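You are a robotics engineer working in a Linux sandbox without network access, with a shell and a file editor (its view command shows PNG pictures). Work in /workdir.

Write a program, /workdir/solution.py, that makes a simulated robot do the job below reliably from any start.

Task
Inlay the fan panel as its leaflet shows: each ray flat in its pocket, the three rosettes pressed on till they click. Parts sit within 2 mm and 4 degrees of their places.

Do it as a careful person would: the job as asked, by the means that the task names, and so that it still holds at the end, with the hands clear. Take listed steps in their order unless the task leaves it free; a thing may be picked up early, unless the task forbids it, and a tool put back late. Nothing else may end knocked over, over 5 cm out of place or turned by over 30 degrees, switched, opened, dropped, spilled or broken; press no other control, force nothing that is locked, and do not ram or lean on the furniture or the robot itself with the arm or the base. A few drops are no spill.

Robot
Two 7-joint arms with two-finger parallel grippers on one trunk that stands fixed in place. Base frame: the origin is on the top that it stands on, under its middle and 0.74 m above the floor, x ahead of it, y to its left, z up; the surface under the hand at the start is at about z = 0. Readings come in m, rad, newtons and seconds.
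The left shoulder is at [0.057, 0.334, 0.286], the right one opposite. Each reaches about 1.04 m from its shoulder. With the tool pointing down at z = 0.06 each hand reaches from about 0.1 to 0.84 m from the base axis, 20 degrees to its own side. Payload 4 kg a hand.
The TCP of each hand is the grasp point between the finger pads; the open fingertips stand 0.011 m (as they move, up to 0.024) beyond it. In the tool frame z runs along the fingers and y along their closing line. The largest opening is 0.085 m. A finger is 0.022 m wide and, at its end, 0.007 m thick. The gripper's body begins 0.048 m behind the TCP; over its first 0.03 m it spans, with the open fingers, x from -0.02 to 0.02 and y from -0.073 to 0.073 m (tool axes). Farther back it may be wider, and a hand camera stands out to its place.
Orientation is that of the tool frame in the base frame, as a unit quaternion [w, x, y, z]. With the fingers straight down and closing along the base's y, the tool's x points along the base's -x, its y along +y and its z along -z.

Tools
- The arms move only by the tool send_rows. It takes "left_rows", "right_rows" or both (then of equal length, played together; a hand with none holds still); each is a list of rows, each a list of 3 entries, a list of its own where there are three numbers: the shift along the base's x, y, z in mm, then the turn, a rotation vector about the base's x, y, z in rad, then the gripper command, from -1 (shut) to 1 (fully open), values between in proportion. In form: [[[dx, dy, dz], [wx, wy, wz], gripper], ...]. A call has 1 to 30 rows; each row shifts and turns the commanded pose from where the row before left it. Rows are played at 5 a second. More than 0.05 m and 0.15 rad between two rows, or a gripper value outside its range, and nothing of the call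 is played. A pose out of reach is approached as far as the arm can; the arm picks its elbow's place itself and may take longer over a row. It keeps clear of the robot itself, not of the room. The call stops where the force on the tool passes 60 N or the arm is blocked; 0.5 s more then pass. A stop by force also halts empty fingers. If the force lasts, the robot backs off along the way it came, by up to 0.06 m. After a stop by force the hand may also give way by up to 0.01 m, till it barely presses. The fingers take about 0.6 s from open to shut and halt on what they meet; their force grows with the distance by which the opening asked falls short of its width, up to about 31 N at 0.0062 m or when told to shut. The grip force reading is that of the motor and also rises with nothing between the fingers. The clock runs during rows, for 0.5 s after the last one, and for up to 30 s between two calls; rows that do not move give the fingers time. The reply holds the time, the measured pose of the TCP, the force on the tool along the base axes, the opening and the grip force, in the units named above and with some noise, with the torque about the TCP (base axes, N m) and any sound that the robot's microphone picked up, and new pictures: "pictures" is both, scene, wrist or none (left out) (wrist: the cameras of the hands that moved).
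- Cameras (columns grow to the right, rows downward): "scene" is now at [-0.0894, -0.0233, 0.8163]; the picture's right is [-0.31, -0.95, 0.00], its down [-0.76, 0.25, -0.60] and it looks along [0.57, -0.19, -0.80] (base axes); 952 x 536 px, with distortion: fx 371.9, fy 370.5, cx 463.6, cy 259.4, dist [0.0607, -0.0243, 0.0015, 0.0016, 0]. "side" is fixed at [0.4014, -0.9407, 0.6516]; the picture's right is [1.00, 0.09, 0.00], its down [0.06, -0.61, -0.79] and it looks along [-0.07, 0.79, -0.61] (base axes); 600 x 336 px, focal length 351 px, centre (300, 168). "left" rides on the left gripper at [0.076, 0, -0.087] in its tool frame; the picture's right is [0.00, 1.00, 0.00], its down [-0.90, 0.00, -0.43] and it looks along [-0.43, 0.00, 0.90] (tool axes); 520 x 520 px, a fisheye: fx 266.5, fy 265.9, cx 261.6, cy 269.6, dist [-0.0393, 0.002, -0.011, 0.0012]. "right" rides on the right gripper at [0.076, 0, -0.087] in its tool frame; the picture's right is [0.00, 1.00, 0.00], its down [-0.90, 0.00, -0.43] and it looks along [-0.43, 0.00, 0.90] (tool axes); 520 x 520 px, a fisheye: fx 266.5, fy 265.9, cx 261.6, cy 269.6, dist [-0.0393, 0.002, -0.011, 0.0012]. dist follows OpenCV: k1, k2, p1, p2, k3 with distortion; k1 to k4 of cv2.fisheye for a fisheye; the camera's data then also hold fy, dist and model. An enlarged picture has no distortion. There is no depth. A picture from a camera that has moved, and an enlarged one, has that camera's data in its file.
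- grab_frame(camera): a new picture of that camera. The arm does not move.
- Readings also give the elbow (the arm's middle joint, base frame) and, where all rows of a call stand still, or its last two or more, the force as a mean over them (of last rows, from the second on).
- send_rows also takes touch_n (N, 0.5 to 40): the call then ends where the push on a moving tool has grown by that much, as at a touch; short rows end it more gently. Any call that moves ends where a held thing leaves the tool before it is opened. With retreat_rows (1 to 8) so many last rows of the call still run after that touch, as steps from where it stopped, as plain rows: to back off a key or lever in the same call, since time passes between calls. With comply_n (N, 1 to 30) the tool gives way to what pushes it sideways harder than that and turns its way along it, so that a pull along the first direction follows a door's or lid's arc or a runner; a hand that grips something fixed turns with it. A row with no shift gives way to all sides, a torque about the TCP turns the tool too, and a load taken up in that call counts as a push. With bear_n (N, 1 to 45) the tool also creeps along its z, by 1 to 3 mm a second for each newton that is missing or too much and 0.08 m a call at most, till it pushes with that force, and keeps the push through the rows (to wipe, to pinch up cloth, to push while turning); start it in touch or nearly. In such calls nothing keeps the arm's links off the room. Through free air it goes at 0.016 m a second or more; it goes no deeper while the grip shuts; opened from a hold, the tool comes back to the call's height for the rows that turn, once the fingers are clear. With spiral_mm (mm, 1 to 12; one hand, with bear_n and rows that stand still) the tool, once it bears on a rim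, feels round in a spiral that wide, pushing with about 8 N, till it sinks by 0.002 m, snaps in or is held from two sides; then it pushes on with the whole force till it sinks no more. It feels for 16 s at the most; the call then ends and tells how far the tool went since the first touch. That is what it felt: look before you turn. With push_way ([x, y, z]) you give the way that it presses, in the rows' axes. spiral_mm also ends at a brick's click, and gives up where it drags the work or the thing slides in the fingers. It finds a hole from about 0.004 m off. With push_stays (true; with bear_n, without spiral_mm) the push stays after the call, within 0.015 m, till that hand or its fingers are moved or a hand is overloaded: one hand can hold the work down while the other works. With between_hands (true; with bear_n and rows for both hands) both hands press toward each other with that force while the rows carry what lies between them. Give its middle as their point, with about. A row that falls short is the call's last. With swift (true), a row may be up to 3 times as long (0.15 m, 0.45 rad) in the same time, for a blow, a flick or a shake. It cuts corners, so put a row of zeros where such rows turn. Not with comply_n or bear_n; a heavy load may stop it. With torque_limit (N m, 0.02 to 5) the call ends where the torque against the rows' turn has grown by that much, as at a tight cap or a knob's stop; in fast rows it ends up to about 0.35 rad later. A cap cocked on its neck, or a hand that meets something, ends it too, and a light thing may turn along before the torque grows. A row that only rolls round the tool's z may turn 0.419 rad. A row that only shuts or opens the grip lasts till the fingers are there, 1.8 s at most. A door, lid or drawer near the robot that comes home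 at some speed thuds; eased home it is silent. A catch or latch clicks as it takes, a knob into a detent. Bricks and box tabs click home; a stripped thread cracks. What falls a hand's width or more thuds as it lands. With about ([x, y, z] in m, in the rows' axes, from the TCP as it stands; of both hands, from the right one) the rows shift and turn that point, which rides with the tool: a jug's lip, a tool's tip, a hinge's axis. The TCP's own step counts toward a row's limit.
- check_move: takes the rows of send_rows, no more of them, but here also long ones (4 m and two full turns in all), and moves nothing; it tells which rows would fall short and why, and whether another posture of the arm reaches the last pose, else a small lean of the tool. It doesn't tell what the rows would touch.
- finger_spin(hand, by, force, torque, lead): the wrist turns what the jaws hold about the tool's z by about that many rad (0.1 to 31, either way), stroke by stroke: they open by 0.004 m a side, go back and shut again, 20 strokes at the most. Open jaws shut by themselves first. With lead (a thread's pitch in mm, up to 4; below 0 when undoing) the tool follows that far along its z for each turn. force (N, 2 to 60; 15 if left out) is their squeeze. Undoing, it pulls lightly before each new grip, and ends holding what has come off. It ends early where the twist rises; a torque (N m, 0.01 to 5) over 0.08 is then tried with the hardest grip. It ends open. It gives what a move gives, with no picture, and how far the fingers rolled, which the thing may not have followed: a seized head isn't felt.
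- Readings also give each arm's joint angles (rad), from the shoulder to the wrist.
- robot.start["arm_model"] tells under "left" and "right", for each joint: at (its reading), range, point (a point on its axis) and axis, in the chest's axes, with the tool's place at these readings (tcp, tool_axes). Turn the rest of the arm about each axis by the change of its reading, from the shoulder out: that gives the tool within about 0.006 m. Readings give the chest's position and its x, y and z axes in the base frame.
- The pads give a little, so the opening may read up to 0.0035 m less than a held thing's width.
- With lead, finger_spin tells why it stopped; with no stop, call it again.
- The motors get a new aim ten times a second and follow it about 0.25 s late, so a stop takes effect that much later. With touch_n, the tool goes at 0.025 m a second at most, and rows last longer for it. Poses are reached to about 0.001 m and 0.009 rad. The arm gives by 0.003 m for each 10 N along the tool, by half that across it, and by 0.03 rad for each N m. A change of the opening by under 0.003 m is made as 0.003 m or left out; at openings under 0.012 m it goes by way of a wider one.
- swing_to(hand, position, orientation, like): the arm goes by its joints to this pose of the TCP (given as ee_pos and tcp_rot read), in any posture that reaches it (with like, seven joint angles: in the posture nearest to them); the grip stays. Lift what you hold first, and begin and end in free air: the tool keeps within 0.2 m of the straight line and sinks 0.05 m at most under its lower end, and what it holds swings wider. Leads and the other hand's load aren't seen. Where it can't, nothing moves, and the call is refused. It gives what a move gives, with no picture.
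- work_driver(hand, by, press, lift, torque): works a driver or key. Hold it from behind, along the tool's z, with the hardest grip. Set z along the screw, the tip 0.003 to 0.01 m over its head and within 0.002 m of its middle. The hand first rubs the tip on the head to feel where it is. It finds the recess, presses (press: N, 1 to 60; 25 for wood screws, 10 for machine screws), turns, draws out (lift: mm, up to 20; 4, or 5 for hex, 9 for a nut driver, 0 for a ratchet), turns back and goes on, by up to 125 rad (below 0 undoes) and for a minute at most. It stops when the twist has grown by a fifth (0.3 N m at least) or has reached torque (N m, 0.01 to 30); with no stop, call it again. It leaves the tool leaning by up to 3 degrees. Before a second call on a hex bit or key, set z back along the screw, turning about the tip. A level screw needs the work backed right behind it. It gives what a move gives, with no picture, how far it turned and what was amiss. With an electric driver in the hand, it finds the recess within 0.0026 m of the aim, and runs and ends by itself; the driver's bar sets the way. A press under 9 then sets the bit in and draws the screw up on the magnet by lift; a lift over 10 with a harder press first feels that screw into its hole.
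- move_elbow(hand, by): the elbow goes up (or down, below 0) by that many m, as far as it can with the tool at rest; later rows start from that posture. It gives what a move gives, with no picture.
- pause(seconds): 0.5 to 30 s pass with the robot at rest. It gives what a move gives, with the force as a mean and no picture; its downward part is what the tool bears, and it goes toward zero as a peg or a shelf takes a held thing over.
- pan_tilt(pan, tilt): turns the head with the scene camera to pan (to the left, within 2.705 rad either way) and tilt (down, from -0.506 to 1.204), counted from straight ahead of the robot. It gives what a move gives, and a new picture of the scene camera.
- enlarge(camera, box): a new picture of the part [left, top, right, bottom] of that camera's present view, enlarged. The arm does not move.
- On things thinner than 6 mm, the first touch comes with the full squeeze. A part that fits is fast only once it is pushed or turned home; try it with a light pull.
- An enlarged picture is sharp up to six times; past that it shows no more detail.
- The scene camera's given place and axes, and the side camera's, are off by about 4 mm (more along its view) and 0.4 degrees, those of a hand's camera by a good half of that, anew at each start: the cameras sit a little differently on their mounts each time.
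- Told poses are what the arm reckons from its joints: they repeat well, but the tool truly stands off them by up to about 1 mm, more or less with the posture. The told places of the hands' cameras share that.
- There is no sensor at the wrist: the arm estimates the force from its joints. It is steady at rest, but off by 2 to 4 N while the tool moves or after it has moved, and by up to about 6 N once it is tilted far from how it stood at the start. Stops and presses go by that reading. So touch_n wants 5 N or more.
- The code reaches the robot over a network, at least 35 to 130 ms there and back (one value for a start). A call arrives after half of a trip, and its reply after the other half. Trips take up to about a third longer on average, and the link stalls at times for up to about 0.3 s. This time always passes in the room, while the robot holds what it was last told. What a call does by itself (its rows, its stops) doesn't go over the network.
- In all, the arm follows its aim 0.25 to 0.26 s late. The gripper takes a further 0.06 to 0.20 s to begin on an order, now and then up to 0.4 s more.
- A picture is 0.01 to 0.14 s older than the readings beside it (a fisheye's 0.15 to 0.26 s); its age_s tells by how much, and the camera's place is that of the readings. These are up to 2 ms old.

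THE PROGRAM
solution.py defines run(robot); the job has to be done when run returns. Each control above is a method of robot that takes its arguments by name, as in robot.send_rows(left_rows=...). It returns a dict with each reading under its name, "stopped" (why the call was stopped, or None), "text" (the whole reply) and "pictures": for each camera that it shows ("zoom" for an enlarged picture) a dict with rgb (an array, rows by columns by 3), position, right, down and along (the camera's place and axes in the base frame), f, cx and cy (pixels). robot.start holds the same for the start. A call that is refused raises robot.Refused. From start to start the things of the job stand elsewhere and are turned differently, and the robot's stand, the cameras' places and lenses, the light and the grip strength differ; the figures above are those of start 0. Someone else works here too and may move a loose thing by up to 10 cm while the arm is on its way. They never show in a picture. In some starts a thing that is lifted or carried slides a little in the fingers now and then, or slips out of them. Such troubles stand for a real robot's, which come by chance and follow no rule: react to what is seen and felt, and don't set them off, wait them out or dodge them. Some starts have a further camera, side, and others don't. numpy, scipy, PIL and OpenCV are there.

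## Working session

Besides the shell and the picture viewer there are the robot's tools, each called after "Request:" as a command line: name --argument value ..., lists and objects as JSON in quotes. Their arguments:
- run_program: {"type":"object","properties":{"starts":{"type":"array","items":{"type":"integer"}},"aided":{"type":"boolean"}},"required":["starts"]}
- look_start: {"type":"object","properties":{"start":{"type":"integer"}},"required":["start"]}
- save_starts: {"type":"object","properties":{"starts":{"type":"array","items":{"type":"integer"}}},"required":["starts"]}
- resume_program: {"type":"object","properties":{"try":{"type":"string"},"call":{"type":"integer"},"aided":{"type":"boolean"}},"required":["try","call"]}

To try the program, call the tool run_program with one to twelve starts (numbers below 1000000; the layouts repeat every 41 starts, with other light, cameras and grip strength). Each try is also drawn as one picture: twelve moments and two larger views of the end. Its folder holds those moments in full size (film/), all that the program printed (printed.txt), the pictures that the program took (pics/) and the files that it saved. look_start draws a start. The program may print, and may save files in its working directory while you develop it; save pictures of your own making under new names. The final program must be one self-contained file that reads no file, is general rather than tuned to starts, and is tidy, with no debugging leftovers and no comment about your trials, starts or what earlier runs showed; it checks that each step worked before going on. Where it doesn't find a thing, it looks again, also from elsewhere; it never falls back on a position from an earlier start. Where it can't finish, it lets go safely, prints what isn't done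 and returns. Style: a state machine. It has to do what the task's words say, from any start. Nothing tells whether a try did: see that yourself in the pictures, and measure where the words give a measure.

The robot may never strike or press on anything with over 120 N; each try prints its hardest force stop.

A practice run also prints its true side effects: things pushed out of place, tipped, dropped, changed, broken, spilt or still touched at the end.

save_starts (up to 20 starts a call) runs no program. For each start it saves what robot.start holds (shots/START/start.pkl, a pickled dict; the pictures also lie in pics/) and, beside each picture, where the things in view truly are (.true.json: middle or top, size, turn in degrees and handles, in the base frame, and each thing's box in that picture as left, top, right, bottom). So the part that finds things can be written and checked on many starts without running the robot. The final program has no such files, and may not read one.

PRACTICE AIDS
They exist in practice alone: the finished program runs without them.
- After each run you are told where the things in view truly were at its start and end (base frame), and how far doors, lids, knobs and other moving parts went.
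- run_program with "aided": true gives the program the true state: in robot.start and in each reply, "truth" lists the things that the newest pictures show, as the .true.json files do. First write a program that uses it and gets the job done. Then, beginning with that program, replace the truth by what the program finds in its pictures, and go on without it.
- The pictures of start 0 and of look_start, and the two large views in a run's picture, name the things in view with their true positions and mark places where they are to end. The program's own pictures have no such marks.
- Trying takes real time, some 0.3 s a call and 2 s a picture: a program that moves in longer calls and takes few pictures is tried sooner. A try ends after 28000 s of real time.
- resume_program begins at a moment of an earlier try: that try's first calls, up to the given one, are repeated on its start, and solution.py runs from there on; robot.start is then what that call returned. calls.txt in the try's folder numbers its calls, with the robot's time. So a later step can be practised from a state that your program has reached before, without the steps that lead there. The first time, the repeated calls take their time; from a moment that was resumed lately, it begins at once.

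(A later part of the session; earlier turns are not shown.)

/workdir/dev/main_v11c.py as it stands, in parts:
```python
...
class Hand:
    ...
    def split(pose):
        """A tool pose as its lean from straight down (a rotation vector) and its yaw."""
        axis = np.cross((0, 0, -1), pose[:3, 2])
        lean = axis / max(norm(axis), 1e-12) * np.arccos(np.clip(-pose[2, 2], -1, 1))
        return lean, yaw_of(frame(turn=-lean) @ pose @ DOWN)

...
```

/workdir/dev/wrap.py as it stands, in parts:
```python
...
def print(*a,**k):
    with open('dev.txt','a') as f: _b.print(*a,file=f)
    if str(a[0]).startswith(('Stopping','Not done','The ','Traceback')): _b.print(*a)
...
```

Request:
run_program --starts '[224,225,226,227,228,229,230,231,232,233,234,235]'

```text
start 224: the program ran to its end; ended at 545 s after 367 calls; force stops 0; side effects: none; picture: runs/062_start224/film.png
truly, at the start (base frame, m): fan panel middle [0.33, -0.096, 0.021], turned -91.0 degrees; walnut ray middle [0.355, 0.19, 0.021], turned -90.0 degrees; lime ray middle [0.245, -0.383, 0.021], turned 90.0 degrees; cherry ray middle [0.235, 0.19, 0.021], turned -90.0 degrees; lime ray middle [0.415, 0.19, 0.021], turned 90.0 degrees; walnut ray middle [0.405, -0.521, 0.021], turned -159.0 degrees; lime ray middle [0.56, -0.377, 0.016], turned -145.0 degrees; cherry ray middle [0.315, -0.383, 0.021], turned -90.0 degrees; lime ray middle [0.295, 0.19, 0.021], turned 90.0 degrees; walnut ray middle [0.475, 0.19, 0.021], turned -90.0 degrees; large rosette middle [0.196, -0.547, 0.02], turned 70.0 degrees; small rosette middle [0.255, 0.31, 0.02], turned -90.0 degrees; small rosette middle [0.34, 0.292, 0.02], turned 15.0 degrees; fan panel leaflet middle [0.62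, -0.1, 0.133], turned -90.0 degrees; ray board middle [0.355, 0.235, 0.005], turned -90.0 degrees; duster middle [0.557, 0.442, 0.018], its own corners [[0.616, 0.499, 0.003], [0.659, 0.422, 0.007], [0.42, 0.39, 0.001], [0.588, 0.515, 0.009]], 31% lying open
truly, at the end (base frame, m): fan panel middle [0.33, -0.096, 0.021], turned -91.0 degrees; walnut ray middle [0.289, 0.003, 0.032], turned 79.0 degrees; lime ray middle [0.364, -0.063, 0.032], turned 19.0 degrees; cherry ray middle [0.347, -0.033, 0.032], turned 39.0 degrees; lime ray middle [0.362, -0.131, 0.032], turned -21.0 degrees; walnut ray middle [0.369, -0.097, 0.032], turned -1.0 degrees; lime ray middle [0.317, -0.182, 0.032], turned -61.0 degrees; cherry ray middle [0.344, -0.161, 0.032], turned -41.0 degrees; lime ray middle [0.321, -0.01, 0.032], turned 59.0 degrees; walnut ray middle [0.284, -0.193, 0.032], turned -81.0 degrees; large rosette middle [0.269, -0.095, 0.043], turned 29.0 degrees; small rosette middle [0.239, -0.253, 0.039], turned -46.0 degrees; small rosette middle [0.245, 0.063, 0.039], turned -1.0 degrees; orange t-shirt middle [0.291, 0.477, 0.043], its own corners (two of the hem, then the upper outer ends) [[0.3, 0.383, 0.004], [0.274, 0.487, 0.002], [0.419, 0.397, 0.011], [0.225, 0.412, 0.001]], the middle of its top edge [0.324, 0.587, 0.004], 12% lying open; rosette board middle [0.355, -0.435, 0.005], turned -90.0 degrees; duster middle [0.557, 0.442, 0.018], its own corners [[0.616, 0.499, 0.003], [0.659, 0.422, 0.007], [0.42, 0.39, 0.001], [0.588, 0.515, 0.009]], 31% lying open
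A part has slipped out of the left hand.
The fan panel is inlaid.

start 225: the program ran to its end; ended at 542 s after 351 calls; force stops 0; side effects: none; picture: runs/062_start225/film.png
truly, at the start (base frame, m): fan panel middle [0.251, -0.002, 0.021], turned 96.0 degrees; walnut ray middle [0.305, 0.29, 0.021], turned -90.0 degrees; lime ray middle [0.195, -0.283, 0.021], turned 90.0 degrees; cherry ray middle [0.185, 0.29, 0.021], turned -90.0 degrees; lime ray middle [0.365, 0.29, 0.021], turned 90.0 degrees; walnut ray middle [0.556, -0.283, 0.012], turned 75.0 degrees; lime ray middle [0.334, -0.383, 0.021], turned -83.0 degrees; cherry ray middle [0.265, -0.283, 0.021], turned -90.0 degrees; lime ray middle [0.245, 0.29, 0.021], turned 90.0 degrees; walnut ray middle [0.425, 0.29, 0.021], turned -90.0 degrees; large rosette middle [0.191, -0.42, 0.02], turned -78.0 degrees; small rosette middle [0.205, 0.41, 0.02], turned -90.0 degrees; small rosette middle [0.316, 0.41, 0.02], turned 34.0 degrees; ray board middle [0.305, 0.335, 0.005], turned -90.0 degrees; fan panel leaflet middle [0.582, 0.019, 0.133], turned -90.0 degrees; duster middle [0.507, 0.542, 0.018], its own corners [[0.566, 0.599, 0.003], [0.609, 0.522, 0.007], [0.37, 0.49, 0.001], [0.538, 0.615, 0.009]], 31% lying open
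truly, at the end (base frame, m): fan panel middle [0.251, -0.002, 0.021], turned 96.0 degrees; walnut ray middle [0.305, -0.095, 0.032], turned -94.0 degrees; lime ray middle [0.223, -0.04, 0.032], turned -154.0 degrees; cherry ray middle [0.23, 0.06, 0.032], turned 146.0 degrees; lime ray middle [0.215, 0.028, 0.032], turned 166.0 degrees; walnut ray middle [0.284, 0.1, 0.032], turned 106.0 degrees; lime ray middle [0.272, -0.087, 0.032], turned -114.0 degrees; cherry ray middle [0.243, -0.068, 0.032], turned -134.0 degrees; lime ray middle [0.254, 0.085, 0.032], turned 126.0 degrees; walnut ray middle [0.213, -0.006, 0.032], turned -174.0 degrees; large rosette middle [0.312, 0.004, 0.043], turned -24.0 degrees; small rosette middle [0.356, -0.15, 0.039], turned -84.0 degrees; small rosette middle [0.322, 0.164, 0.039], turned 6.0 degrees; duster middle [0.507, 0.542, 0.018], its own corners [[0.566, 0.599, 0.003], [0.609, 0.522, 0.007], [0.37, 0.49, 0.001], [0.538, 0.615, 0.009]], 31% lying open; orange t-shirt middle [0.241, 0.577, 0.043], its own corners (two of the hem, then the upper outer ends) [[0.25, 0.483, 0.004], [0.224, 0.587, 0.002], [0.369, 0.497, 0.011], [0.175, 0.512, 0.001]], the middle of its top edge [0.274, 0.687, 0.004], 12% lying open; ray board middle [0.305, 0.335, 0.005], turned -90.0 degrees
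The fan panel is inlaid.

start 226: the program ran to its end; ended at 502 s after 350 calls; force stops 0; side effects: none; picture: runs/062_start226/film.png
truly, at the start (base frame, m): fan panel middle [0.305, -0.097, 0.021], turned -90.0 degrees; walnut ray middle [0.355, 0.19, 0.021], turned -90.0 degrees; lime ray middle [0.245, -0.383, 0.021], turned 90.0 degrees; cherry ray middle [0.235, 0.19, 0.021], turned -90.0 degrees; lime ray middle [0.415, 0.19, 0.021], turned 90.0 degrees; walnut ray middle [0.385, -0.383, 0.021], turned 90.0 degrees; lime ray middle [0.487, -0.471, 0.021], turned -134.0 degrees; cherry ray middle [0.315, -0.383, 0.021], turned -90.0 degrees; lime ray middle [0.295, 0.19, 0.021], turned 90.0 degrees; walnut ray middle [0.503, 0.227, 0.021], turned -64.0 degrees; large rosette middle [0.256, -0.546, 0.02], turned -79.0 degrees; small rosette middle [0.261, 0.295, 0.02], turned 115.0 degrees; small rosette middle [0.412, 0.314, 0.02], turned -178.0 degrees; fan panel leaflet middle [0.631, -0.088, 0.133], turned -91.0 degrees; ray board middle [0.355, 0.235, 0.005], turned -90.0 degrees; duster middle [0.557, 0.442, 0.018], its own corners [[0.616, 0.499, 0.003], [0.659, 0.422, 0.007], [0.42, 0.39, 0.001], [0.587, 0.515, 0.009]], 31% lying open
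truly, at the end (base frame, m): fan panel middle [0.305, -0.097, 0.021], turned -90.0 degrees; walnut ray middle [0.344, -0.098, 0.032], turned 0.0 degrees; lime ray middle [0.337, -0.131, 0.032], turned -20.0 degrees; cherry ray middle [0.32, -0.033, 0.032], turned 40.0 degrees; lime ray middle [0.337, -0.063, 0.032], turned 20.0 degrees; walnut ray middle [0.261, -0.196, 0.032], turned -80.0 degrees; lime ray middle [0.293, -0.184, 0.032], turned -60.0 degrees; cherry ray middle [0.32, -0.162, 0.032], turned -40.0 degrees; lime ray middle [0.293, -0.011, 0.032], turned 60.0 degrees; walnut ray middle [0.261, 0.001, 0.032], turned 80.0 degrees; large rosette middle [0.244, -0.098, 0.043], turned -90.0 degrees; small rosette middle [0.217, -0.256, 0.039], turned 135.0 degrees; small rosette middle [0.217, 0.06, 0.039], turned -180.0 degrees; orange t-shirt middle [0.291, 0.477, 0.043], its own corners (two of the hem, then the upper outer ends) [[0.3, 0.383, 0.004], [0.274, 0.487, 0.002], [0.419, 0.397, 0.011], [0.225, 0.412, 0.001]], the middle of its top edge [0.324, 0.587, 0.004], 12% lying open; rosette board middle [0.355, -0.435, 0.005], turned -90.0 degrees; duster middle [0.557, 0.442, 0.018], its own corners [[0.616, 0.499, 0.003], [0.659, 0.422, 0.007], [0.42, 0.39, 0.001], [0.587, 0.515, 0.009]], 31% lying open
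The fan panel is inlaid.

start 227: the program ran to its end; ended at 538 s after 348 calls; force stops 0; side effects: none; picture: runs/062_start227/film.png
truly, at the start (base frame, m): fan panel middle [0.327, -0.04, 0.021], turned -91.0 degrees; walnut ray middle [0.355, 0.24, 0.021], turned -90.0 degrees; lime ray middle [0.245, -0.333, 0.021], turned 90.0 degrees; cherry ray middle [0.235, 0.24, 0.021], turned -90.0 degrees; lime ray middle [0.415, 0.24, 0.021], turned 90.0 degrees; walnut ray middle [0.445, -0.314, 0.021], turned 53.0 degrees; lime ray middle [0.481, -0.455, 0.021], turned 170.0 degrees; cherry ray middle [0.315, -0.333, 0.021], turned -90.0 degrees; lime ray middle [0.295, 0.24, 0.021], turned 90.0 degrees; walnut ray middle [0.528, 0.245, 0.019], turned 178.0 degrees; large rosette middle [0.332, -0.496, 0.02], turned 100.0 degrees; small rosette middle [0.255, 0.36, 0.02], turned -90.0 degrees; small rosette middle [0.345, 0.36, 0.02], turned -90.0 degrees; ray board middle [0.355, 0.285, 0.005], turned -90.0 degrees; duster middle [0.557, 0.492, 0.018], its own corners [[0.616, 0.549, 0.003], [0.659, 0.472, 0.007], [0.42, 0.44, 0.001], [0.587, 0.565, 0.009]], 31% lying open; fan panel leaflet middle [0.62, -0.05, 0.133], turned -90.0 degrees
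truly, at the end (base frame, m): fan panel middle [0.327, -0.04, 0.021], turned -91.0 degrees; walnut ray middle [0.365, -0.04, 0.032], turned -1.0 degrees; lime ray middle [0.359, -0.074, 0.032], turned -21.0 degrees; cherry ray middle [0.343, 0.025, 0.032], turned 39.0 degrees; lime ray middle [0.317, 0.047, 0.032], turned 59.0 degrees; walnut ray middle [0.281, -0.137, 0.032], turned -81.0 degrees; lime ray middle [0.314, -0.126, 0.032], turned -61.0 degrees; cherry ray middle [0.341, -0.104, 0.032], turned -41.0 degrees; lime ray middle [0.359, -0.006, 0.032], turned 20.0 degrees; walnut ray middle [0.284, 0.059, 0.032], turned 79.0 degrees; large rosette middle [0.265, -0.039, 0.043], turned 90.0 degrees; small rosette middle [0.236, -0.196, 0.039], turned -91.0 degrees; small rosette middle [0.241, 0.12, 0.039], turned -91.0 degrees; orange t-shirt middle [0.291, 0.527, 0.043], its own corners (two of the hem, then the upper outer ends) [[0.3, 0.433, 0.004], [0.274, 0.537, 0.002], [0.419, 0.447, 0.011], [0.225, 0.462, 0.001]], the middle of its top edge [0.324, 0.637, 0.004], 12% lying open; duster middle [0.557, 0.492, 0.018], its own corners [[0.616, 0.549, 0.003], [0.659, 0.472, 0.007], [0.42, 0.44, 0.001], [0.587, 0.565, 0.009]], 31% lying open; rosette board middle [0.355, -0.385, 0.005], turned -90.0 degrees
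The fan panel is inlaid.

start 228: the program ran to its end; ended at 536 s after 366 calls; force stops 0; side effects: none; picture: runs/062_start228/film.png
truly, at the start (base frame, m): fan panel middle [0.292, 0.003, 0.021], turned 5.0 degrees; walnut ray middle [0.355, 0.24, 0.021], turned -90.0 degrees; lime ray middle [0.225, -0.313, 0.021], turned 66.0 degrees; cherry ray middle [0.235, 0.24, 0.021], turned -90.0 degrees; lime ray middle [0.415, 0.24, 0.021], turned 90.0 degrees; walnut ray middle [0.429, -0.359, 0.021], turned 80.0 degrees; lime ray middle [0.521, -0.381, 0.017], turned -92.0 degrees; cherry ray middle [0.315, -0.333, 0.021], turned -90.0 degrees; lime ray middle [0.295, 0.24, 0.021], turned 90.0 degrees; walnut ray middle [0.475, 0.24, 0.021], turned -90.0 degrees; large rosette middle [0.364, -0.494, 0.02], turned 101.0 degrees; small rosette middle [0.401, 0.347, 0.02], turned -98.0 degrees; small rosette middle [0.331, 0.352, 0.02], turned -102.0 degrees; ray board middle [0.355, 0.285, 0.005], turned -90.0 degrees; fan panel leaflet middle [0.627, -0.058, 0.133], turned -91.0 degrees; duster middle [0.557, 0.492, 0.018], its own corners [[0.616, 0.549, 0.003], [0.659, 0.472, 0.007], [0.42, 0.44, 0.001], [0.588, 0.565, 0.009]], 31% lying open
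truly, at the end (base frame, m): fan panel middle [0.292, 0.002, 0.021], turned 5.0 degrees; walnut ray middle [0.394, -0.034, 0.032], turned 15.0 degrees; lime ray middle [0.38, -0.002, 0.032], turned 35.0 degrees; cherry ray middle [0.227, 0.012, 0.032], turned 134.0 degrees; lime ray middle [0.256, 0.032, 0.032], turned 115.0 degrees; walnut ray middle [0.289, 0.04, 0.032], turned 95.0 degrees; lime ray middle [0.207, -0.016, 0.032], turned 155.0 degrees; cherry ray middle [0.355, 0.023, 0.032], turned 55.0 degrees; lime ray middle [0.324, 0.038, 0.032], turned 75.0 degrees; walnut ray middle [0.198, -0.05, 0.032], turned 175.0 degrees; large rosette middle [0.297, -0.059, 0.043], turned 95.0 degrees; small rosette middle [0.457, -0.073, 0.039], turned -130.0 degrees; small rosette middle [0.142, -0.098, 0.039], turned -85.0 degrees; orange t-shirt middle [0.291, 0.527, 0.043], its own corners (two of the hem, then the upper outer ends) [[0.3, 0.433, 0.004], [0.274, 0.537, 0.002], [0.419, 0.447, 0.011], [0.225, 0.462, 0.001]], the middle of its top edge [0.324, 0.637, 0.004], 12% lying open; duster middle [0.557, 0.492, 0.018], its own corners [[0.616, 0.549, 0.003], [0.659, 0.472, 0.007], [0.42, 0.44, 0.001], [0.588, 0.565, 0.009]], 31% lying open; rosette board middle [0.355, -0.385, 0.005], turned -90.0 degrees
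The fan panel is inlaid.

start 229: the program ran to its end; ended at 596 s after 404 calls; force stops 0; side effects: none; picture: runs/062_start229/film.png
truly, at the start (base frame, m): fan panel middle [0.264, -0.063, 0.021], turned -176.0 degrees; walnut ray middle [0.355, 0.19, 0.021], turned -90.0 degrees; lime ray middle [0.213, -0.362, 0.021], turned 36.0 degrees; cherry ray middle [0.235, 0.19, 0.021], turned -90.0 degrees; lime ray middle [0.415, 0.19, 0.021], turned 90.0 degrees; walnut ray middle [0.385, -0.383, 0.021], turned 90.0 degrees; lime ray middle [0.53, -0.444, 0.018], turned -158.0 degrees; cherry ray middle [0.315, -0.383, 0.021], turned -90.0 degrees; lime ray middle [0.295, 0.19, 0.021], turned 90.0 degrees; walnut ray middle [0.526, 0.215, 0.019], turned 169.0 degrees; large rosette middle [0.225, -0.56, 0.02], turned 15.0 degrees; small rosette middle [0.255, 0.31, 0.02], turned -90.0 degrees; small rosette middle [0.429, 0.315, 0.02], turned 105.0 degrees; fan panel leaflet middle [0.62, -0.1, 0.133], turned -90.0 degrees; ray board middle [0.355, 0.235, 0.005], turned -90.0 degrees; orange t-shirt middle [0.291, 0.477, 0.043], its own corners (two of the hem, then the upper outer ends) [[0.3, 0.383, 0.004], [0.274, 0.487, 0.002], [0.419, 0.397, 0.011], [0.225, 0.412, 0.001]], the middle of its top edge [0.324, 0.587, 0.004], 12% lying open
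truly, at the end (base frame, m): fan panel middle [0.264, -0.063, 0.021], turned -177.0 degrees; walnut ray middle [0.266, -0.101, 0.032], turned -87.0 degrees; lime ray middle [0.35, -0.047, 0.032], turned -27.0 degrees; cherry ray middle [0.201, -0.082, 0.032], turned -127.0 degrees; lime ray middle [0.177, -0.057, 0.032], turned -147.0 degrees; walnut ray middle [0.164, -0.025, 0.032], turned -167.0 degrees; lime ray middle [0.3, -0.094, 0.032], turned -67.0 degrees; cherry ray middle [0.329, -0.075, 0.032], turned -46.0 degrees; lime ray middle [0.232, -0.098, 0.032], turned -107.0 degrees; walnut ray middle [0.36, -0.014, 0.032], turned -6.0 degrees; large rosette middle [0.26, -0.002, 0.043], turned 34.0 degrees; small rosette middle [0.101, 0.015, 0.039], turned -87.0 degrees; small rosette middle [0.416, 0.034, 0.039], turned 93.0 degrees; orange t-shirt middle [0.291, 0.477, 0.043], its own corners (two of the hem, then the upper outer ends) [[0.3, 0.383, 0.004], [0.274, 0.487, 0.002], [0.419, 0.397, 0.011], [0.225, 0.412, 0.001]], the middle of its top edge [0.324, 0.587, 0.004], 12% lying open; rosette board middle [0.355, -0.435, 0.005], turned -90.0 degrees; duster middle [0.557, 0.442, 0.018], its own corners [[0.616, 0.499, 0.003], [0.659, 0.422, 0.007], [0.42, 0.39, 0.001], [0.587, 0.515, 0.009]], 31% lying open
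A part has slipped out of the right hand.
A part has slipped out of the left hand.
A part has slipped out of the left hand.
The fan panel is inlaid.

start 230: the program ran to its end; ended at 547 s after 353 calls; force stops 0; side effects: none; picture: runs/062_start230/film.png
truly, at the start (base frame, m): fan panel middle [0.328, -0.041, 0.021], turned -88.0 degrees; walnut ray middle [0.355, 0.24, 0.021], turned -90.0 degrees; lime ray middle [0.245, -0.333, 0.021], turned 90.0 degrees; cherry ray middle [0.235, 0.24, 0.021], turned -90.0 degrees; lime ray middle [0.415, 0.24, 0.021], turned 90.0 degrees; walnut ray middle [0.393, -0.318, 0.021], turned 111.0 degrees; lime ray middle [0.497, -0.413, 0.021], turned 70.0 degrees; cherry ray middle [0.315, -0.333, 0.021], turned -90.0 degrees; lime ray middle [0.295, 0.24, 0.021], turned 90.0 degrees; walnut ray middle [0.475, 0.24, 0.021], turned -90.0 degrees; large rosette middle [0.344, -0.487, 0.02], turned -158.0 degrees; small rosette middle [0.433, 0.344, 0.02], turned -31.0 degrees; small rosette middle [0.247, 0.353, 0.02], turned 80.0 degrees; fan panel leaflet middle [0.63, -0.088, 0.133], turned -90.0 degrees; duster middle [0.557, 0.492, 0.018], its own corners [[0.616, 0.549, 0.003], [0.659, 0.472, 0.007], [0.42, 0.44, 0.001], [0.587, 0.565, 0.009]], 31% lying open; ray board middle [0.355, 0.285, 0.005], turned -90.0 degrees
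truly, at the end (base frame, m): fan panel middle [0.328, -0.041, 0.021], turned -88.0 degrees; walnut ray middle [0.367, -0.04, 0.032], turned 3.0 degrees; lime ray middle [0.363, -0.074, 0.032], turned -17.0 degrees; cherry ray middle [0.341, 0.024, 0.032], turned 43.0 degrees; lime ray middle [0.313, 0.045, 0.032], turned 63.0 degrees; walnut ray middle [0.289, -0.141, 0.032], turned -77.0 degrees; lime ray middle [0.321, -0.128, 0.032], turned -58.0 degrees; cherry ray middle [0.346, -0.105, 0.032], turned -38.0 degrees; lime ray middle [0.36, -0.006, 0.032], turned 23.0 degrees; walnut ray middle [0.28, 0.055, 0.032], turned 82.0 degrees; large rosette middle [0.267, -0.044, 0.043], turned -147.0 degrees; small rosette middle [0.233, 0.113, 0.039], turned -42.0 degrees; small rosette middle [0.247, -0.203, 0.039], turned 93.0 degrees; orange t-shirt middle [0.291, 0.527, 0.043], its own corners (two of the hem, then the upper outer ends) [[0.3, 0.433, 0.004], [0.274, 0.537, 0.002], [0.419, 0.447, 0.011], [0.225, 0.462, 0.001]], the middle of its top edge [0.324, 0.637, 0.004], 12% lying open; duster middle [0.557, 0.492, 0.018], its own corners [[0.616, 0.549, 0.003], [0.659, 0.472, 0.007], [0.42, 0.44, 0.001], [0.587, 0.565, 0.009]], 31% lying open; rosette board middle [0.355, -0.385, 0.005], turned -90.0 degrees
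The fan panel is inlaid.

start 231: the program ran to its end; ended at 542 s after 372 calls; force stops 0; side effects: none; picture: runs/062_start231/film.png
truly, at the start (base frame, m): fan panel middle [0.29, -0.007, 0.021], turned -159.0 degrees; walnut ray middle [0.355, 0.29, 0.021], turned -90.0 degrees; lime ray middle [0.245, -0.283, 0.021], turned 90.0 degrees; cherry ray middle [0.235, 0.29, 0.021], turned -90.0 degrees; lime ray middle [0.415, 0.29, 0.021], turned 90.0 degrees; walnut ray middle [0.441, -0.303, 0.021], turned 81.0 degrees; lime ray middle [0.523, -0.34, 0.016], turned 99.0 degrees; cherry ray middle [0.315, -0.283, 0.021], turned -90.0 degrees; lime ray middle [0.295, 0.29, 0.021], turned 90.0 degrees; walnut ray middle [0.516, 0.317, 0.021], turned -171.0 degrees; large rosette middle [0.195, -0.455, 0.019], turned 142.0 degrees; small rosette middle [0.421, 0.418, 0.02], turned -37.0 degrees; small rosette middle [0.251, 0.406, 0.02], turned 131.0 degrees; fan panel leaflet middle [0.62, 0.0, 0.133], turned -90.0 degrees; duster middle [0.557, 0.542, 0.018], its own corners [[0.616, 0.599, 0.003], [0.659, 0.522, 0.007], [0.42, 0.49, 0.001], [0.588, 0.615, 0.009]], 31% lying open; ray board middle [0.355, 0.335, 0.005], turned -90.0 degrees
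truly, at the end (base frame, m): fan panel middle [0.29, -0.007, 0.021], turned -160.0 degrees; walnut ray middle [0.182, 0.0, 0.032], turned -149.0 degrees; lime ray middle [0.205, -0.026, 0.032], turned -130.0 degrees; cherry ray middle [0.355, 0.002, 0.032], turned -30.0 degrees; lime ray middle [0.367, 0.034, 0.032], turned -10.0 degrees; walnut ray middle [0.303, -0.043, 0.032], turned -70.0 degrees; lime ray middle [0.269, -0.049, 0.032], turned -90.0 degrees; cherry ray middle [0.235, -0.043, 0.032], turned -110.0 degrees; lime ray middle [0.333, -0.025, 0.032], turned -50.0 degrees; walnut ray middle [0.367, 0.069, 0.032], turned 10.0 degrees; large rosette middle [0.268, 0.051, 0.043], turned 140.0 degrees; small rosette middle [0.407, 0.131, 0.039], turned -25.0 degrees; small rosette middle [0.111, 0.021, 0.039], turned 155.0 degrees; orange t-shirt middle [0.291, 0.577, 0.043], its own corners (two of the hem, then the upper outer ends) [[0.3, 0.483, 0.004], [0.274, 0.587, 0.002], [0.419, 0.497, 0.011], [0.225, 0.512, 0.001]], the middle of its top edge [0.324, 0.687, 0.004], 12% lying open; duster middle [0.557, 0.542, 0.018], its own corners [[0.616, 0.599, 0.003], [0.659, 0.522, 0.007], [0.42, 0.49, 0.001], [0.588, 0.615, 0.009]], 31% lying open; rosette board middle [0.355, -0.335, 0.005], turned -90.0 degrees
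The fan panel is inlaid.

start 232: the program ran to its end; ended at 544 s after 362 calls; force stops 0; side effects: none; picture: runs/062_start232/film.png
truly, at the start (base frame, m): fan panel middle [0.323, 0.051, 0.021], turned -90.0 degrees; walnut ray middle [0.355, 0.34, 0.021], turned -90.0 degrees; lime ray middle [0.241, -0.241, 0.021], turned 87.0 degrees; cherry ray middle [0.235, 0.34, 0.021], turned -90.0 degrees; lime ray middle [0.415, 0.34, 0.021], turned 90.0 degrees; walnut ray middle [0.381, -0.248, 0.021], turned 87.0 degrees; lime ray middle [0.513, -0.269, 0.021], turned -153.0 degrees; cherry ray middle [0.311, -0.244, 0.021], turned -93.0 degrees; lime ray middle [0.295, 0.34, 0.021], turned 90.0 degrees; walnut ray middle [0.475, 0.34, 0.021], turned -90.0 degrees; large rosette middle [0.271, -0.362, 0.02], turned -93.0 degrees; small rosette middle [0.303, 0.452, 0.02], turned -35.0 degrees; small rosette middle [0.415, 0.449, 0.02], turned 128.0 degrees; ray board middle [0.355, 0.385, 0.005], turned -90.0 degrees; fan panel leaflet middle [0.631, 0.043, 0.133], turned -90.0 degrees; duster middle [0.557, 0.592, 0.018], its own corners [[0.616, 0.649, 0.003], [0.658, 0.572, 0.007], [0.42, 0.54, 0.001], [0.587, 0.665, 0.009]], 31% lying open
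truly, at the end (base frame, m): fan panel middle [0.323, 0.051, 0.021], turned -90.0 degrees; walnut ray middle [0.361, 0.051, 0.032], turned 0.0 degrees; lime ray middle [0.355, 0.017, 0.032], turned -20.0 degrees; cherry ray middle [0.338, -0.013, 0.032], turned -40.0 degrees; lime ray middle [0.312, 0.137, 0.032], turned 60.0 degrees; walnut ray middle [0.278, -0.047, 0.032], turned -80.0 degrees; lime ray middle [0.311, -0.035, 0.032], turned -60.0 degrees; cherry ray middle [0.338, 0.115, 0.032], turned 40.0 degrees; lime ray middle [0.356, 0.085, 0.032], turned 20.0 degrees; walnut ray middle [0.279, 0.149, 0.032], turned 80.0 degrees; large rosette middle [0.261, 0.051, 0.043], turned -180.0 degrees; small rosette middle [0.235, 0.209, 0.039], turned -46.0 degrees; small rosette middle [0.234, -0.107, 0.039], turned 135.0 degrees; orange t-shirt middle [0.291, 0.627, 0.043], its own corners (two of the hem, then the upper outer ends) [[0.3, 0.533, 0.004], [0.274, 0.637, 0.002], [0.419, 0.547, 0.011], [0.225, 0.562, 0.001]], the middle of its top edge [0.324, 0.737, 0.004], 12% lying open; duster middle [0.557, 0.592, 0.018], its own corners [[0.616, 0.649, 0.003], [0.658, 0.572, 0.007], [0.42, 0.54, 0.001], [0.587, 0.665, 0.009]], 31% lying open; ray board middle [0.355, 0.385, 0.005], turned -90.0 degrees
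The fan panel is inlaid.

start 233: the program ran to its end; ended at 513 s after 351 calls; force stops 0; side effects: none; picture: runs/062_start233/film.png
truly, at the start (base frame, m): fan panel middle [0.317, -0.049, 0.021], turned -94.0 degrees; walnut ray middle [0.355, 0.24, 0.021], turned -90.0 degrees; lime ray middle [0.245, -0.333, 0.021], turned 90.0 degrees; cherry ray middle [0.235, 0.24, 0.021], turned -90.0 degrees; lime ray middle [0.415, 0.24, 0.021], turned 90.0 degrees; walnut ray middle [0.412, -0.363, 0.021], turned 66.0 degrees; lime ray middle [0.538, -0.382, 0.017], turned -60.0 degrees; cherry ray middle [0.315, -0.333, 0.021], turned -90.0 degrees; lime ray middle [0.295, 0.24, 0.021], turned 90.0 degrees; walnut ray middle [0.521, 0.241, 0.017], turned 99.0 degrees; large rosette middle [0.259, -0.494, 0.02], turned 40.0 degrees; small rosette middle [0.328, 0.36, 0.02], turned 159.0 degrees; small rosette middle [0.426, 0.365, 0.02], turned 108.0 degrees; fan panel leaflet middle [0.631, -0.089, 0.133], turned -90.0 degrees; ray board middle [0.355, 0.285, 0.005], turned -90.0 degrees; duster middle [0.557, 0.492, 0.018], its own corners [[0.616, 0.549, 0.003], [0.659, 0.472, 0.007], [0.42, 0.44, 0.001], [0.588, 0.565, 0.009]], 31% lying open
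truly, at the end (base frame, m): fan panel middle [0.317, -0.049, 0.021], turned -94.0 degrees; walnut ray middle [0.355, -0.052, 0.032], turned -5.0 degrees; lime ray middle [0.347, -0.086, 0.032], turned -25.0 degrees; cherry ray middle [0.337, 0.013, 0.032], turned 36.0 degrees; lime ray middle [0.352, -0.018, 0.032], turned 15.0 degrees; walnut ray middle [0.265, -0.143, 0.032], turned -85.0 degrees; lime ray middle [0.299, -0.135, 0.032], turned -64.0 degrees; cherry ray middle [0.327, -0.114, 0.032], turned -45.0 degrees; lime ray middle [0.313, 0.038, 0.032], turned 56.0 degrees; walnut ray middle [0.281, 0.053, 0.032], turned 76.0 degrees; large rosette middle [0.256, -0.044, 0.043], turned 26.0 degrees; small rosette middle [0.241, 0.115, 0.039], turned 175.0 degrees; small rosette middle [0.217, -0.2, 0.039], turned 130.0 degrees; orange t-shirt middle [0.291, 0.527, 0.043], its own corners (two of the hem, then the upper outer ends) [[0.3, 0.433, 0.004], [0.274, 0.537, 0.002], [0.419, 0.447, 0.011], [0.225, 0.462, 0.001]], the middle of its top edge [0.324, 0.637, 0.004], 12% lying open; duster middle [0.557, 0.492, 0.018], its own corners [[0.616, 0.549, 0.003], [0.659, 0.472, 0.007], [0.42, 0.44, 0.001], [0.588, 0.565, 0.009]], 31% lying open; rosette board middle [0.355, -0.385, 0.005], turned -90.0 degrees
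The fan panel is inlaid.

start 234: the program ran to its end; ended at 522 s after 361 calls; force stops 0; side effects: none; picture: runs/062_start234/film.png
truly, at the start (base frame, m): fan panel middle [0.272, -0.024, 0.021], turned 15.0 degrees; walnut ray middle [0.355, 0.24, 0.021], turned -90.0 degrees; lime ray middle [0.245, -0.333, 0.021], turned 90.0 degrees; cherry ray middle [0.235, 0.24, 0.021], turned -90.0 degrees; lime ray middle [0.415, 0.24, 0.021], turned 90.0 degrees; walnut ray middle [0.385, -0.333, 0.021], turned 90.0 degrees; lime ray middle [0.518, -0.372, 0.021], turned -150.0 degrees; cherry ray middle [0.315, -0.333, 0.021], turned -90.0 degrees; lime ray middle [0.295, 0.24, 0.021], turned 90.0 degrees; walnut ray middle [0.514, 0.236, 0.02], turned 53.0 degrees; large rosette middle [0.242, -0.485, 0.02], turned 70.0 degrees; small rosette middle [0.255, 0.36, 0.02], turned -90.0 degrees; small rosette middle [0.408, 0.347, 0.02], turned 17.0 degrees; fan panel leaflet middle [0.63, -0.07, 0.133], turned -91.0 degrees; ray board middle [0.355, 0.285, 0.005], turned -90.0 degrees; duster middle [0.557, 0.492, 0.018], its own corners [[0.616, 0.549, 0.003], [0.659, 0.472, 0.007], [0.42, 0.44, 0.001], [0.588, 0.565, 0.009]], 31% lying open
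truly, at the end (base frame, m): fan panel middle [0.272, -0.025, 0.021], turned 15.0 degrees; walnut ray middle [0.188, -0.092, 0.032], turned -175.0 degrees; lime ray middle [0.359, -0.014, 0.032], turned 44.0 degrees; cherry ray middle [0.33, 0.006, 0.032], turned 65.0 degrees; lime ray middle [0.297, 0.015, 0.032], turned 85.0 degrees; walnut ray middle [0.262, 0.013, 0.032], turned 105.0 degrees; lime ray middle [0.191, -0.057, 0.032], turned 164.0 degrees; cherry ray middle [0.206, -0.026, 0.032], turned 144.0 degrees; lime ray middle [0.231, -0.001, 0.032], turned 125.0 degrees; walnut ray middle [0.378, -0.042, 0.032], turned 25.0 degrees; large rosette middle [0.287, -0.084, 0.043], turned 74.0 degrees; small rosette middle [0.447, -0.07, 0.039], turned -121.0 degrees; small rosette middle [0.141, -0.15, 0.039], turned 14.0 degrees; orange t-shirt middle [0.291, 0.527, 0.043], its own corners (two of the hem, then the upper outer ends) [[0.3, 0.433, 0.004], [0.274, 0.537, 0.002], [0.419, 0.447, 0.011], [0.225, 0.462, 0.001]], the middle of its top edge [0.324, 0.637, 0.004], 12% lying open; duster middle [0.557, 0.492, 0.018], its own corners [[0.616, 0.549, 0.003], [0.659, 0.472, 0.007], [0.42, 0.44, 0.001], [0.588, 0.565, 0.009]], 31% lying open; rosette board middle [0.355, -0.385, 0.005], turned -90.0 degrees
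The fan panel is inlaid.

start 235: the program ran to its end; ended at 484 s after 353 calls; force stops 0; side effects: none; picture: runs/062_start235/film.png
truly, at the start (base frame, m): fan panel middle [0.294, -0.115, 0.021], turned -178.0 degrees; walnut ray middle [0.355, 0.19, 0.021], turned -90.0 degrees; lime ray middle [0.245, -0.383, 0.021], turned 90.0 degrees; cherry ray middle [0.235, 0.19, 0.021], turned -90.0 degrees; lime ray middle [0.415, 0.19, 0.021], turned 90.0 degrees; walnut ray middle [0.385, -0.383, 0.021], turned 90.0 degrees; lime ray middle [0.513, -0.411, 0.02], turned -58.0 degrees; cherry ray middle [0.315, -0.383, 0.021], turned -90.0 degrees; lime ray middle [0.295, 0.19, 0.021], turned 90.0 degrees; walnut ray middle [0.475, 0.19, 0.021], turned -90.0 degrees; large rosette middle [0.325, -0.522, 0.02], turned -18.0 degrees; small rosette middle [0.332, 0.294, 0.02], turned -119.0 degrees; small rosette middle [0.412, 0.317, 0.02], turned 170.0 degrees; fan panel leaflet middle [0.626, -0.108, 0.133], turned -88.0 degrees; ray board middle [0.355, 0.235, 0.005], turned -90.0 degrees; duster middle [0.557, 0.442, 0.018], its own corners [[0.616, 0.499, 0.003], [0.659, 0.422, 0.007], [0.42, 0.39, 0.001], [0.588, 0.515, 0.009]], 31% lying open
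truly, at the end (base frame, m): fan panel middle [0.294, -0.115, 0.021], turned -178.0 degrees; walnut ray middle [0.39, -0.068, 0.032], turned -7.0 degrees; lime ray middle [0.207, -0.108, 0.032], turned -148.0 degrees; cherry ray middle [0.358, -0.128, 0.032], turned -47.0 degrees; lime ray middle [0.261, -0.149, 0.032], turned -107.0 degrees; walnut ray middle [0.194, -0.075, 0.032], turned -168.0 degrees; lime ray middle [0.329, -0.147, 0.032], turned -68.0 degrees; cherry ray middle [0.23, -0.133, 0.032], turned -128.0 degrees; lime ray middle [0.38, -0.1, 0.032], turned -28.0 degrees; walnut ray middle [0.295, -0.154, 0.032], turned -88.0 degrees; large rosette middle [0.291, -0.054, 0.043], turned -28.0 degrees; small rosette middle [0.448, -0.02, 0.039], turned -133.0 degrees; small rosette middle [0.132, -0.034, 0.039], turned 137.0 degrees; orange t-shirt middle [0.291, 0.477, 0.043], its own corners (two of the hem, then the upper outer ends) [[0.3, 0.383, 0.004], [0.274, 0.487, 0.002], [0.419, 0.397, 0.011], [0.225, 0.412, 0.001]], the middle of its top edge [0.324, 0.587, 0.004], 12% lying open; rosette board middle [0.355, -0.435, 0.005], turned -90.0 degrees; duster middle [0.557, 0.442, 0.018], its own corners [[0.616, 0.499, 0.003], [0.659, 0.422, 0.007], [0.42, 0.39, 0.001], [0.588, 0.515, 0.009]], 31% lying open
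The fan panel is inlaid.
```

```bash
cd /workdir && ls runs/062_start224 runs/062_start224/film | head -60; ls dev; cat runs/062_start224/printed.txt | head
```

```text
runs/062_start224:
calls.txt
film
film.png
pics
printed.txt
solution.py

runs/062_start224/film:
00_0s.png
01_28s.png
02_62s.png
03_90s.png
04_117s.png
05_153s.png
06_196s.png
07_242s.png
08_300s.png
09_373s.png
10_460s.png
11_545s.png
anom.py
anom2.py
col.py
d.sh
drops.py
e.sh
e1.py
e2.py
e3.py
edge.py
geo.py
gpanel.py
gray.py
gros.py
layouts.py
lg.py
lib0.py
main_v1.py
main_v10.py
main_v11a.py
main_v11b.py
main_v11c.py
main_v2.py
main_v3.py
main_v4.py
main_v5.py
main_v6.py
main_v7.py
main_v8.py
main_v9.py
mkappr.py
mkleaf.py
mkpan.py
mkplan.py
mkset.py
mkwide.py
p1.py
p_217.py
p_alias.py
p_drop.py
p_edge.py
p_one.py
p_rim.py
p_ros.py
p_turn.py
p_watch.py
rec.sh
replay.py
show.py
sum.py
t_alias.py
t_appr.py
t_cal.py
t_col.py
t_dip.py
t_edge.py
t_fit.py
t_flip.py
t_held.py
t_insp.py
t_leaf.py
t_leaf2.py
t_mask.py
t_near.py
t_oak.py
t_pan.py
t_plan.py
t_recall.py
t_roll.py
t_ros.py
t_seat.py
t_sight.py
t_start.py
t_var.py
t_var2.py
t_wide.py
t_z.py
wrap.py
x.py
x2.py
x3.py
A part has slipped out of the left hand.
The fan panel is inlaid.
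```

View /workdir/runs/062_start229/film.png

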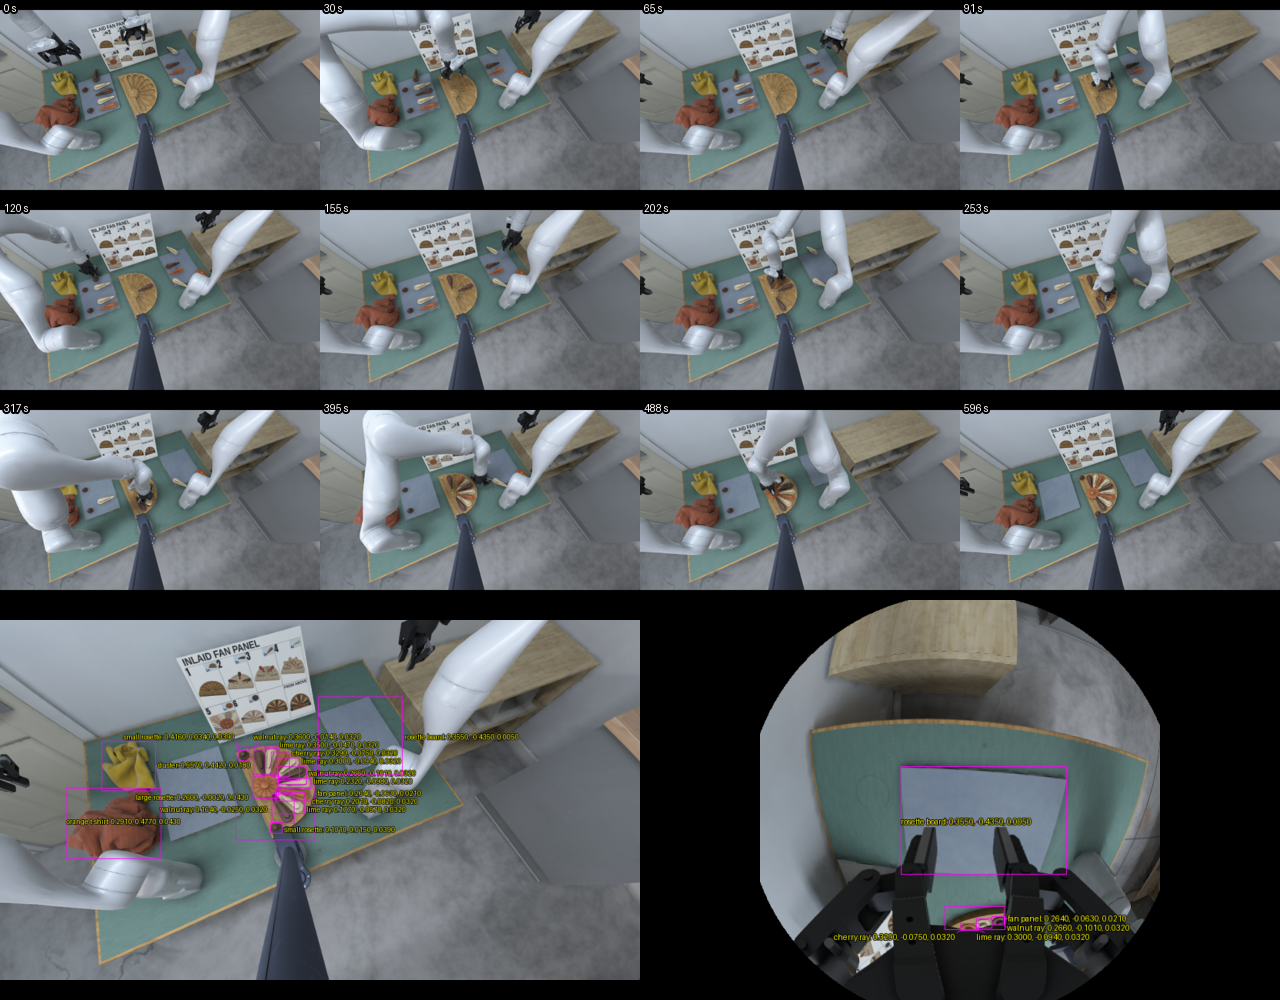

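```bash
cd /workdir && cat > dev/chk.py <<'EOF'
import numpy as np, sys
WOODS="wlclwlclw"
def check(name, text):
    rows=[r.split() for r in text.strip().split(";")]
    _,px,py,pa=rows[0]; px,py,pa=float(px),float(py),np.radians(float(pa))
    R=np.array([[np.cos(pa),-np.sin(pa)],[np.sin(pa),np.cos(pa)]])
    hub=np.array([px,py])-R@(0,62)
    wp=wa=0; used=set(); ok=True
    for kind,x,y,z,a in rows[1:]:
        p=R.T@(np.array([float(x),float(y)])-hub); a=float(a)-np.degrees(pa); z=float(z)
        if kind in "wlc":
            k=int(round((np.degrees(np.arctan2(p[1],p[0]))-10)/20)); t=np.radians(10+20*k)
            d=np.hypot(*(p-99.7*np.array([np.cos(t),np.sin(t)]))); e=(a-10-20*k+180)%360-180
            ok&=WOODS[k]==kind and z==32; used.add(k)
        elif kind=="L":
            d=np.hypot(*p); e=(a+15)%30-15; ok&=z==43; used.add("L")
        else:
            d=np.hypot(abs(p[0])-158,p[1]+27); e=(a+22.5)%45-22.5; ok&=z==39; used.add("S%d"%(p[0]>0))
        wp=max(wp,d); wa=max(wa,abs(e))
    print(name,"woods/heights ok" if ok and len(used)==12 else "WRONG","worst %.1f mm %.0f deg (truth rounded to 1 mm, 1 deg)"%(wp,wa))
for line in sys.stdin:
    if line.strip(): check(*line.split(":"))
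EOF
python3 dev/chk.py <<'EOF'
224:P 330 -96 -91;w 289 3 32 79;l 364 -63 32 19;c 347 -33 32 39;l 362 -131 32 -21;w 369 -97 32 -1;l 317 -182 32 -61;c 344 -161 32 -41;l 321 -10 32 59;w 284 -193 32 -81;L 269 -95 43 29;S 239 -253 39 -46;S 245 63 39 -1
225:P 251 -2 96;w 305 -95 32 -94;l 223 -40 32 -154;c 230 60 32 146;l 215 28 32 166;w 284 100 32 106;l 272 -87 32 -114;c 243 -68 32 -134;l 254 85 32 126;w 213 -6 32 -174;L 312 4 43 -24;S 356 -150 39 -84;S 322 164 39 6
226:P 305 -97 -90;w 344 -98 32 0;l 337 -131 32 -20;c 320 -33 32 40;l 337 -63 32 20;w 261 -196 32 -80;l 293 -184 32 -60;c 320 -162 32 -40;l 293 -11 32 60;w 261 1 32 80;L 244 -98 43 -90;S 217 -256 39 135;S 217 60 39 -180
227:P 327 -40 -91;w 365 -40 32 -1;l 359 -74 32 -21;c 343 25 32 39;l 317 47 32 59;w 281 -137 32 -81;l 314 -126 32 -61;c 341 -104 32 -41;l 359 -6 32 20;w 284 59 32 79;L 265 -39 43 90;S 236 -196 39 -91;S 241 120 39 -91
228:P 292 2 5;w 394 -34 32 15;l 380 -2 32 35;c 227 12 32 134;l 256 32 32 115;w 289 40 32 95;l 207 -16 32 155;c 355 23 32 55;l 324 38 32 75;w 198 -50 32 175;L 297 -59 43 95;S 457 -73 39 -130;S 142 -98 39 -85
229:P 264 -63 -177;w 266 -101 32 -87;l 350 -47 32 -27;c 201 -82 32 -127;l 177 -57 32 -147;w 164 -25 32 -167;l 300 -94 32 -67;c 329 -75 32 -46;l 232 -98 32 -107;w 360 -14 32 -6;L 260 -2 43 34;S 101 15 39 -87;S 416 34 39 93
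230:P 328 -41 -88;w 367 -40 32 3;l 363 -74 32 -17;c 341 24 32 43;l 313 45 32 63;w 289 -141 32 -77;l 321 -128 32 -58;c 346 -105 32 -38;l 360 -6 32 23;w 280 55 32 82;L 267 -44 43 -147;S 233 113 39 -42;S 247 -203 39 93
231:P 290 -7 -160;w 182 0 32 -149;l 205 -26 32 -130;c 355 2 32 -30;l 367 34 32 -10;w 303 -43 32 -70;l 269 -49 32 -90;c 235 -43 32 -110;l 333 -25 32 -50;w 367 69 32 10;L 268 51 43 140;S 407 131 39 -25;S 111 21 39 155
232:P 323 51 -90;w 361 51 32 0;l 355 17 32 -20;c 338 -13 32 -40;l 312 137 32 60;w 278 -47 32 -80;l 311 -35 32 -60;c 338 115 32 40;l 356 85 32 20;w 279 149 32 80;L 261 51 43 -180;S 235 209 39 -46;S 234 -107 39 135
233:P 317 -49 -94;w 355 -52 32 -5;l 347 -86 32 -25;c 337 13 32 36;l 352 -18 32 15;w 265 -143 32 -85;l 299 -135 32 -64;c 327 -114 32 -45;l 313 38 32 56;w 281 53 32 76;L 256 -44 43 26;S 241 115 39 175;S 217 -200 39 130
234:P 272 -25 15;w 188 -92 32 -175;l 359 -14 32 44;c 330 6 32 65;l 297 15 32 85;w 262 13 32 105;l 191 -57 32 164;c 206 -26 32 144;l 231 -1 32 125;w 378 -42 32 25;L 287 -84 43 74;S 447 -70 39 -121;S 141 -150 39 14
235:P 294 -115 -178;w 390 -68 32 -7;l 207 -108 32 -148;c 358 -128 32 -47;l 261 -149 32 -107;w 194 -75 32 -168;l 329 -147 32 -68;c 230 -133 32 -128;l 380 -100 32 -28;w 295 -154 32 -88;L 291 -54 43 -28;S 448 -20 39 -133;S 132 -34 39 137
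EOF
cat dev/edge.py; cat dev/p_edge.py; cat mk.sh; ls runs/061_start162 | head
```

```text
224 woods/heights ok worst 2.0 mm 0 deg (truth rounded to 1 mm, 1 deg)
225 woods/heights ok worst 1.2 mm 0 deg (truth rounded to 1 mm, 1 deg)
226 woods/heights ok worst 1.6 mm 0 deg (truth rounded to 1 mm, 1 deg)
227 woods/heights ok worst 1.3 mm 1 deg (truth rounded to 1 mm, 1 deg)
228 woods/heights ok worst 2.5 mm 1 deg (truth rounded to 1 mm, 1 deg)
229 woods/heights ok worst 2.7 mm 1 deg (truth rounded to 1 mm, 1 deg)
230 woods/heights ok worst 2.6 mm 1 deg (truth rounded to 1 mm, 1 deg)
231 woods/heights ok worst 1.6 mm 1 deg (truth rounded to 1 mm, 1 deg)
232 woods/heights ok worst 1.3 mm 1 deg (truth rounded to 1 mm, 1 deg)
233 woods/heights ok worst 2.1 mm 1 deg (truth rounded to 1 mm, 1 deg)
234 woods/heights ok worst 2.3 mm 1 deg (truth rounded to 1 mm, 1 deg)
235 woods/heights ok worst 2.6 mm 1 deg (truth rounded to 1 mm, 1 deg)
import re,glob,sys
for r in sorted(sum((glob.glob(f'runs/{a}*') for a in sys.argv[1:]),[])):
    print(r)
    t=open(r+'/dev.txt').read()
    for seg in t.split('DROP ')[1:]:
        head=seg.split('\n')[0]; st=re.findall(r'^\[\d+ c(\d+)\] (\w+)|^(Stopping.*|Traceback)',seg,re.M)
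        names=[]
        for c,n,x in st:
            if x: names.append('!!'+x); break
            if n=='tick_off': break
            if n not in('lost','choose','align','lay_in','press_flat','press_on','check','carry','approach'): names.append(n[:6])
        print('  ',re.sub(r"[(),']|in pocket ","",head),'c'+st[0][0] if st else '','|',' '.join(names[1:]))

def _probe(job):
    global MOST_ATTEMPTS
    MOST_ATTEMPTS=12
    rng=np.random.default_rng(int(abs(job.hands[0].pose[0,3])*10))
    carry=job.carry; done=set()
    def dropping():
        plan=job.plan; hand=plan.hand
        if plan.place.name in done: return carry()
        done.add(plan.place.name)
        home=plan.home(job.panel); goal=raised(home,CARRY_Z-home[2,3])@plan.grip
        goals=job.way(hand,hand.pose,hand.yaw,goal,min(max(hand.pose[2,3],goal[2,3]),130),job.load(plan))
        poses=hand.path(hand.aim,hand.yaw,goals,4,0.03)[0]
        want=rng.uniform(-12,32)
        k=next((k for k,p in enumerate(poses) if outside(PANEL_OUTLINE,job.panel,(p@inv(plan.grip))[:3,3])<want),len(poses)-1)
        job.travel(hand,poses[k],job.load(plan))
        hand.open_to(45); hand.open_to(0)
        r=job.robot.grab_frame(camera=hand.name)
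        tr=sorted(((norm(1000*np.array(t['centre'][:2])-plan.held[:2,3]),t) for t in r['truth'] if plan.place.shape.name in t['name'] and (plan.place.shape is not RAY or plan.place.wood in t['name'])),key=lambda x:x[0])
        t=tr[0][1] if tr else None
        print('DROP',plan.place.name,'at %.0f'%want,t and ('lands %.0f'%outside(PANEL_OUTLINE,job.panel,1000*np.array(t['centre'])),t['centre'],t['yaw'],t['tilt']))
        return job.lost
    job.carry=dropping
    state=job.find_panel
    for _ in range(3000):
        try: state=state()
        except Stuck as e:
            print('Stopping (skipped):',e)
            if job.holding: job.set_down()
            place=job.plan.place if 'go home' in str(e) else job.wanted()[0]
            if 'go home' in str(e) and job.plan.part in job.loose: job.loose.remove(job.plan.part)
            job.places.remove(place); job.searches=0; state=job.choose
        if state is None: break
    job.let_go()
#!/bin/sh
# mk.sh [RUN CALL [probe.py]]
cat main.py dev/wrap.py > solution.py
[ -n "$1" ] && echo "_RESUME=('$1',$2)" >> solution.py
[ -n "$3" ] && cat $3 >> solution.py
python3 -c "import solution"
calls.txt
dev.txt
film
film.png
fit_000_find_panel.jpg
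fit_001_calibrate_cameras.jpg
fit_002_calibrate_cameras.jpg
fit_003_calibrate_cameras.jpg
fit_004_calibrate_cameras.jpg
fit_005_calibrate_cameras.jpg
```

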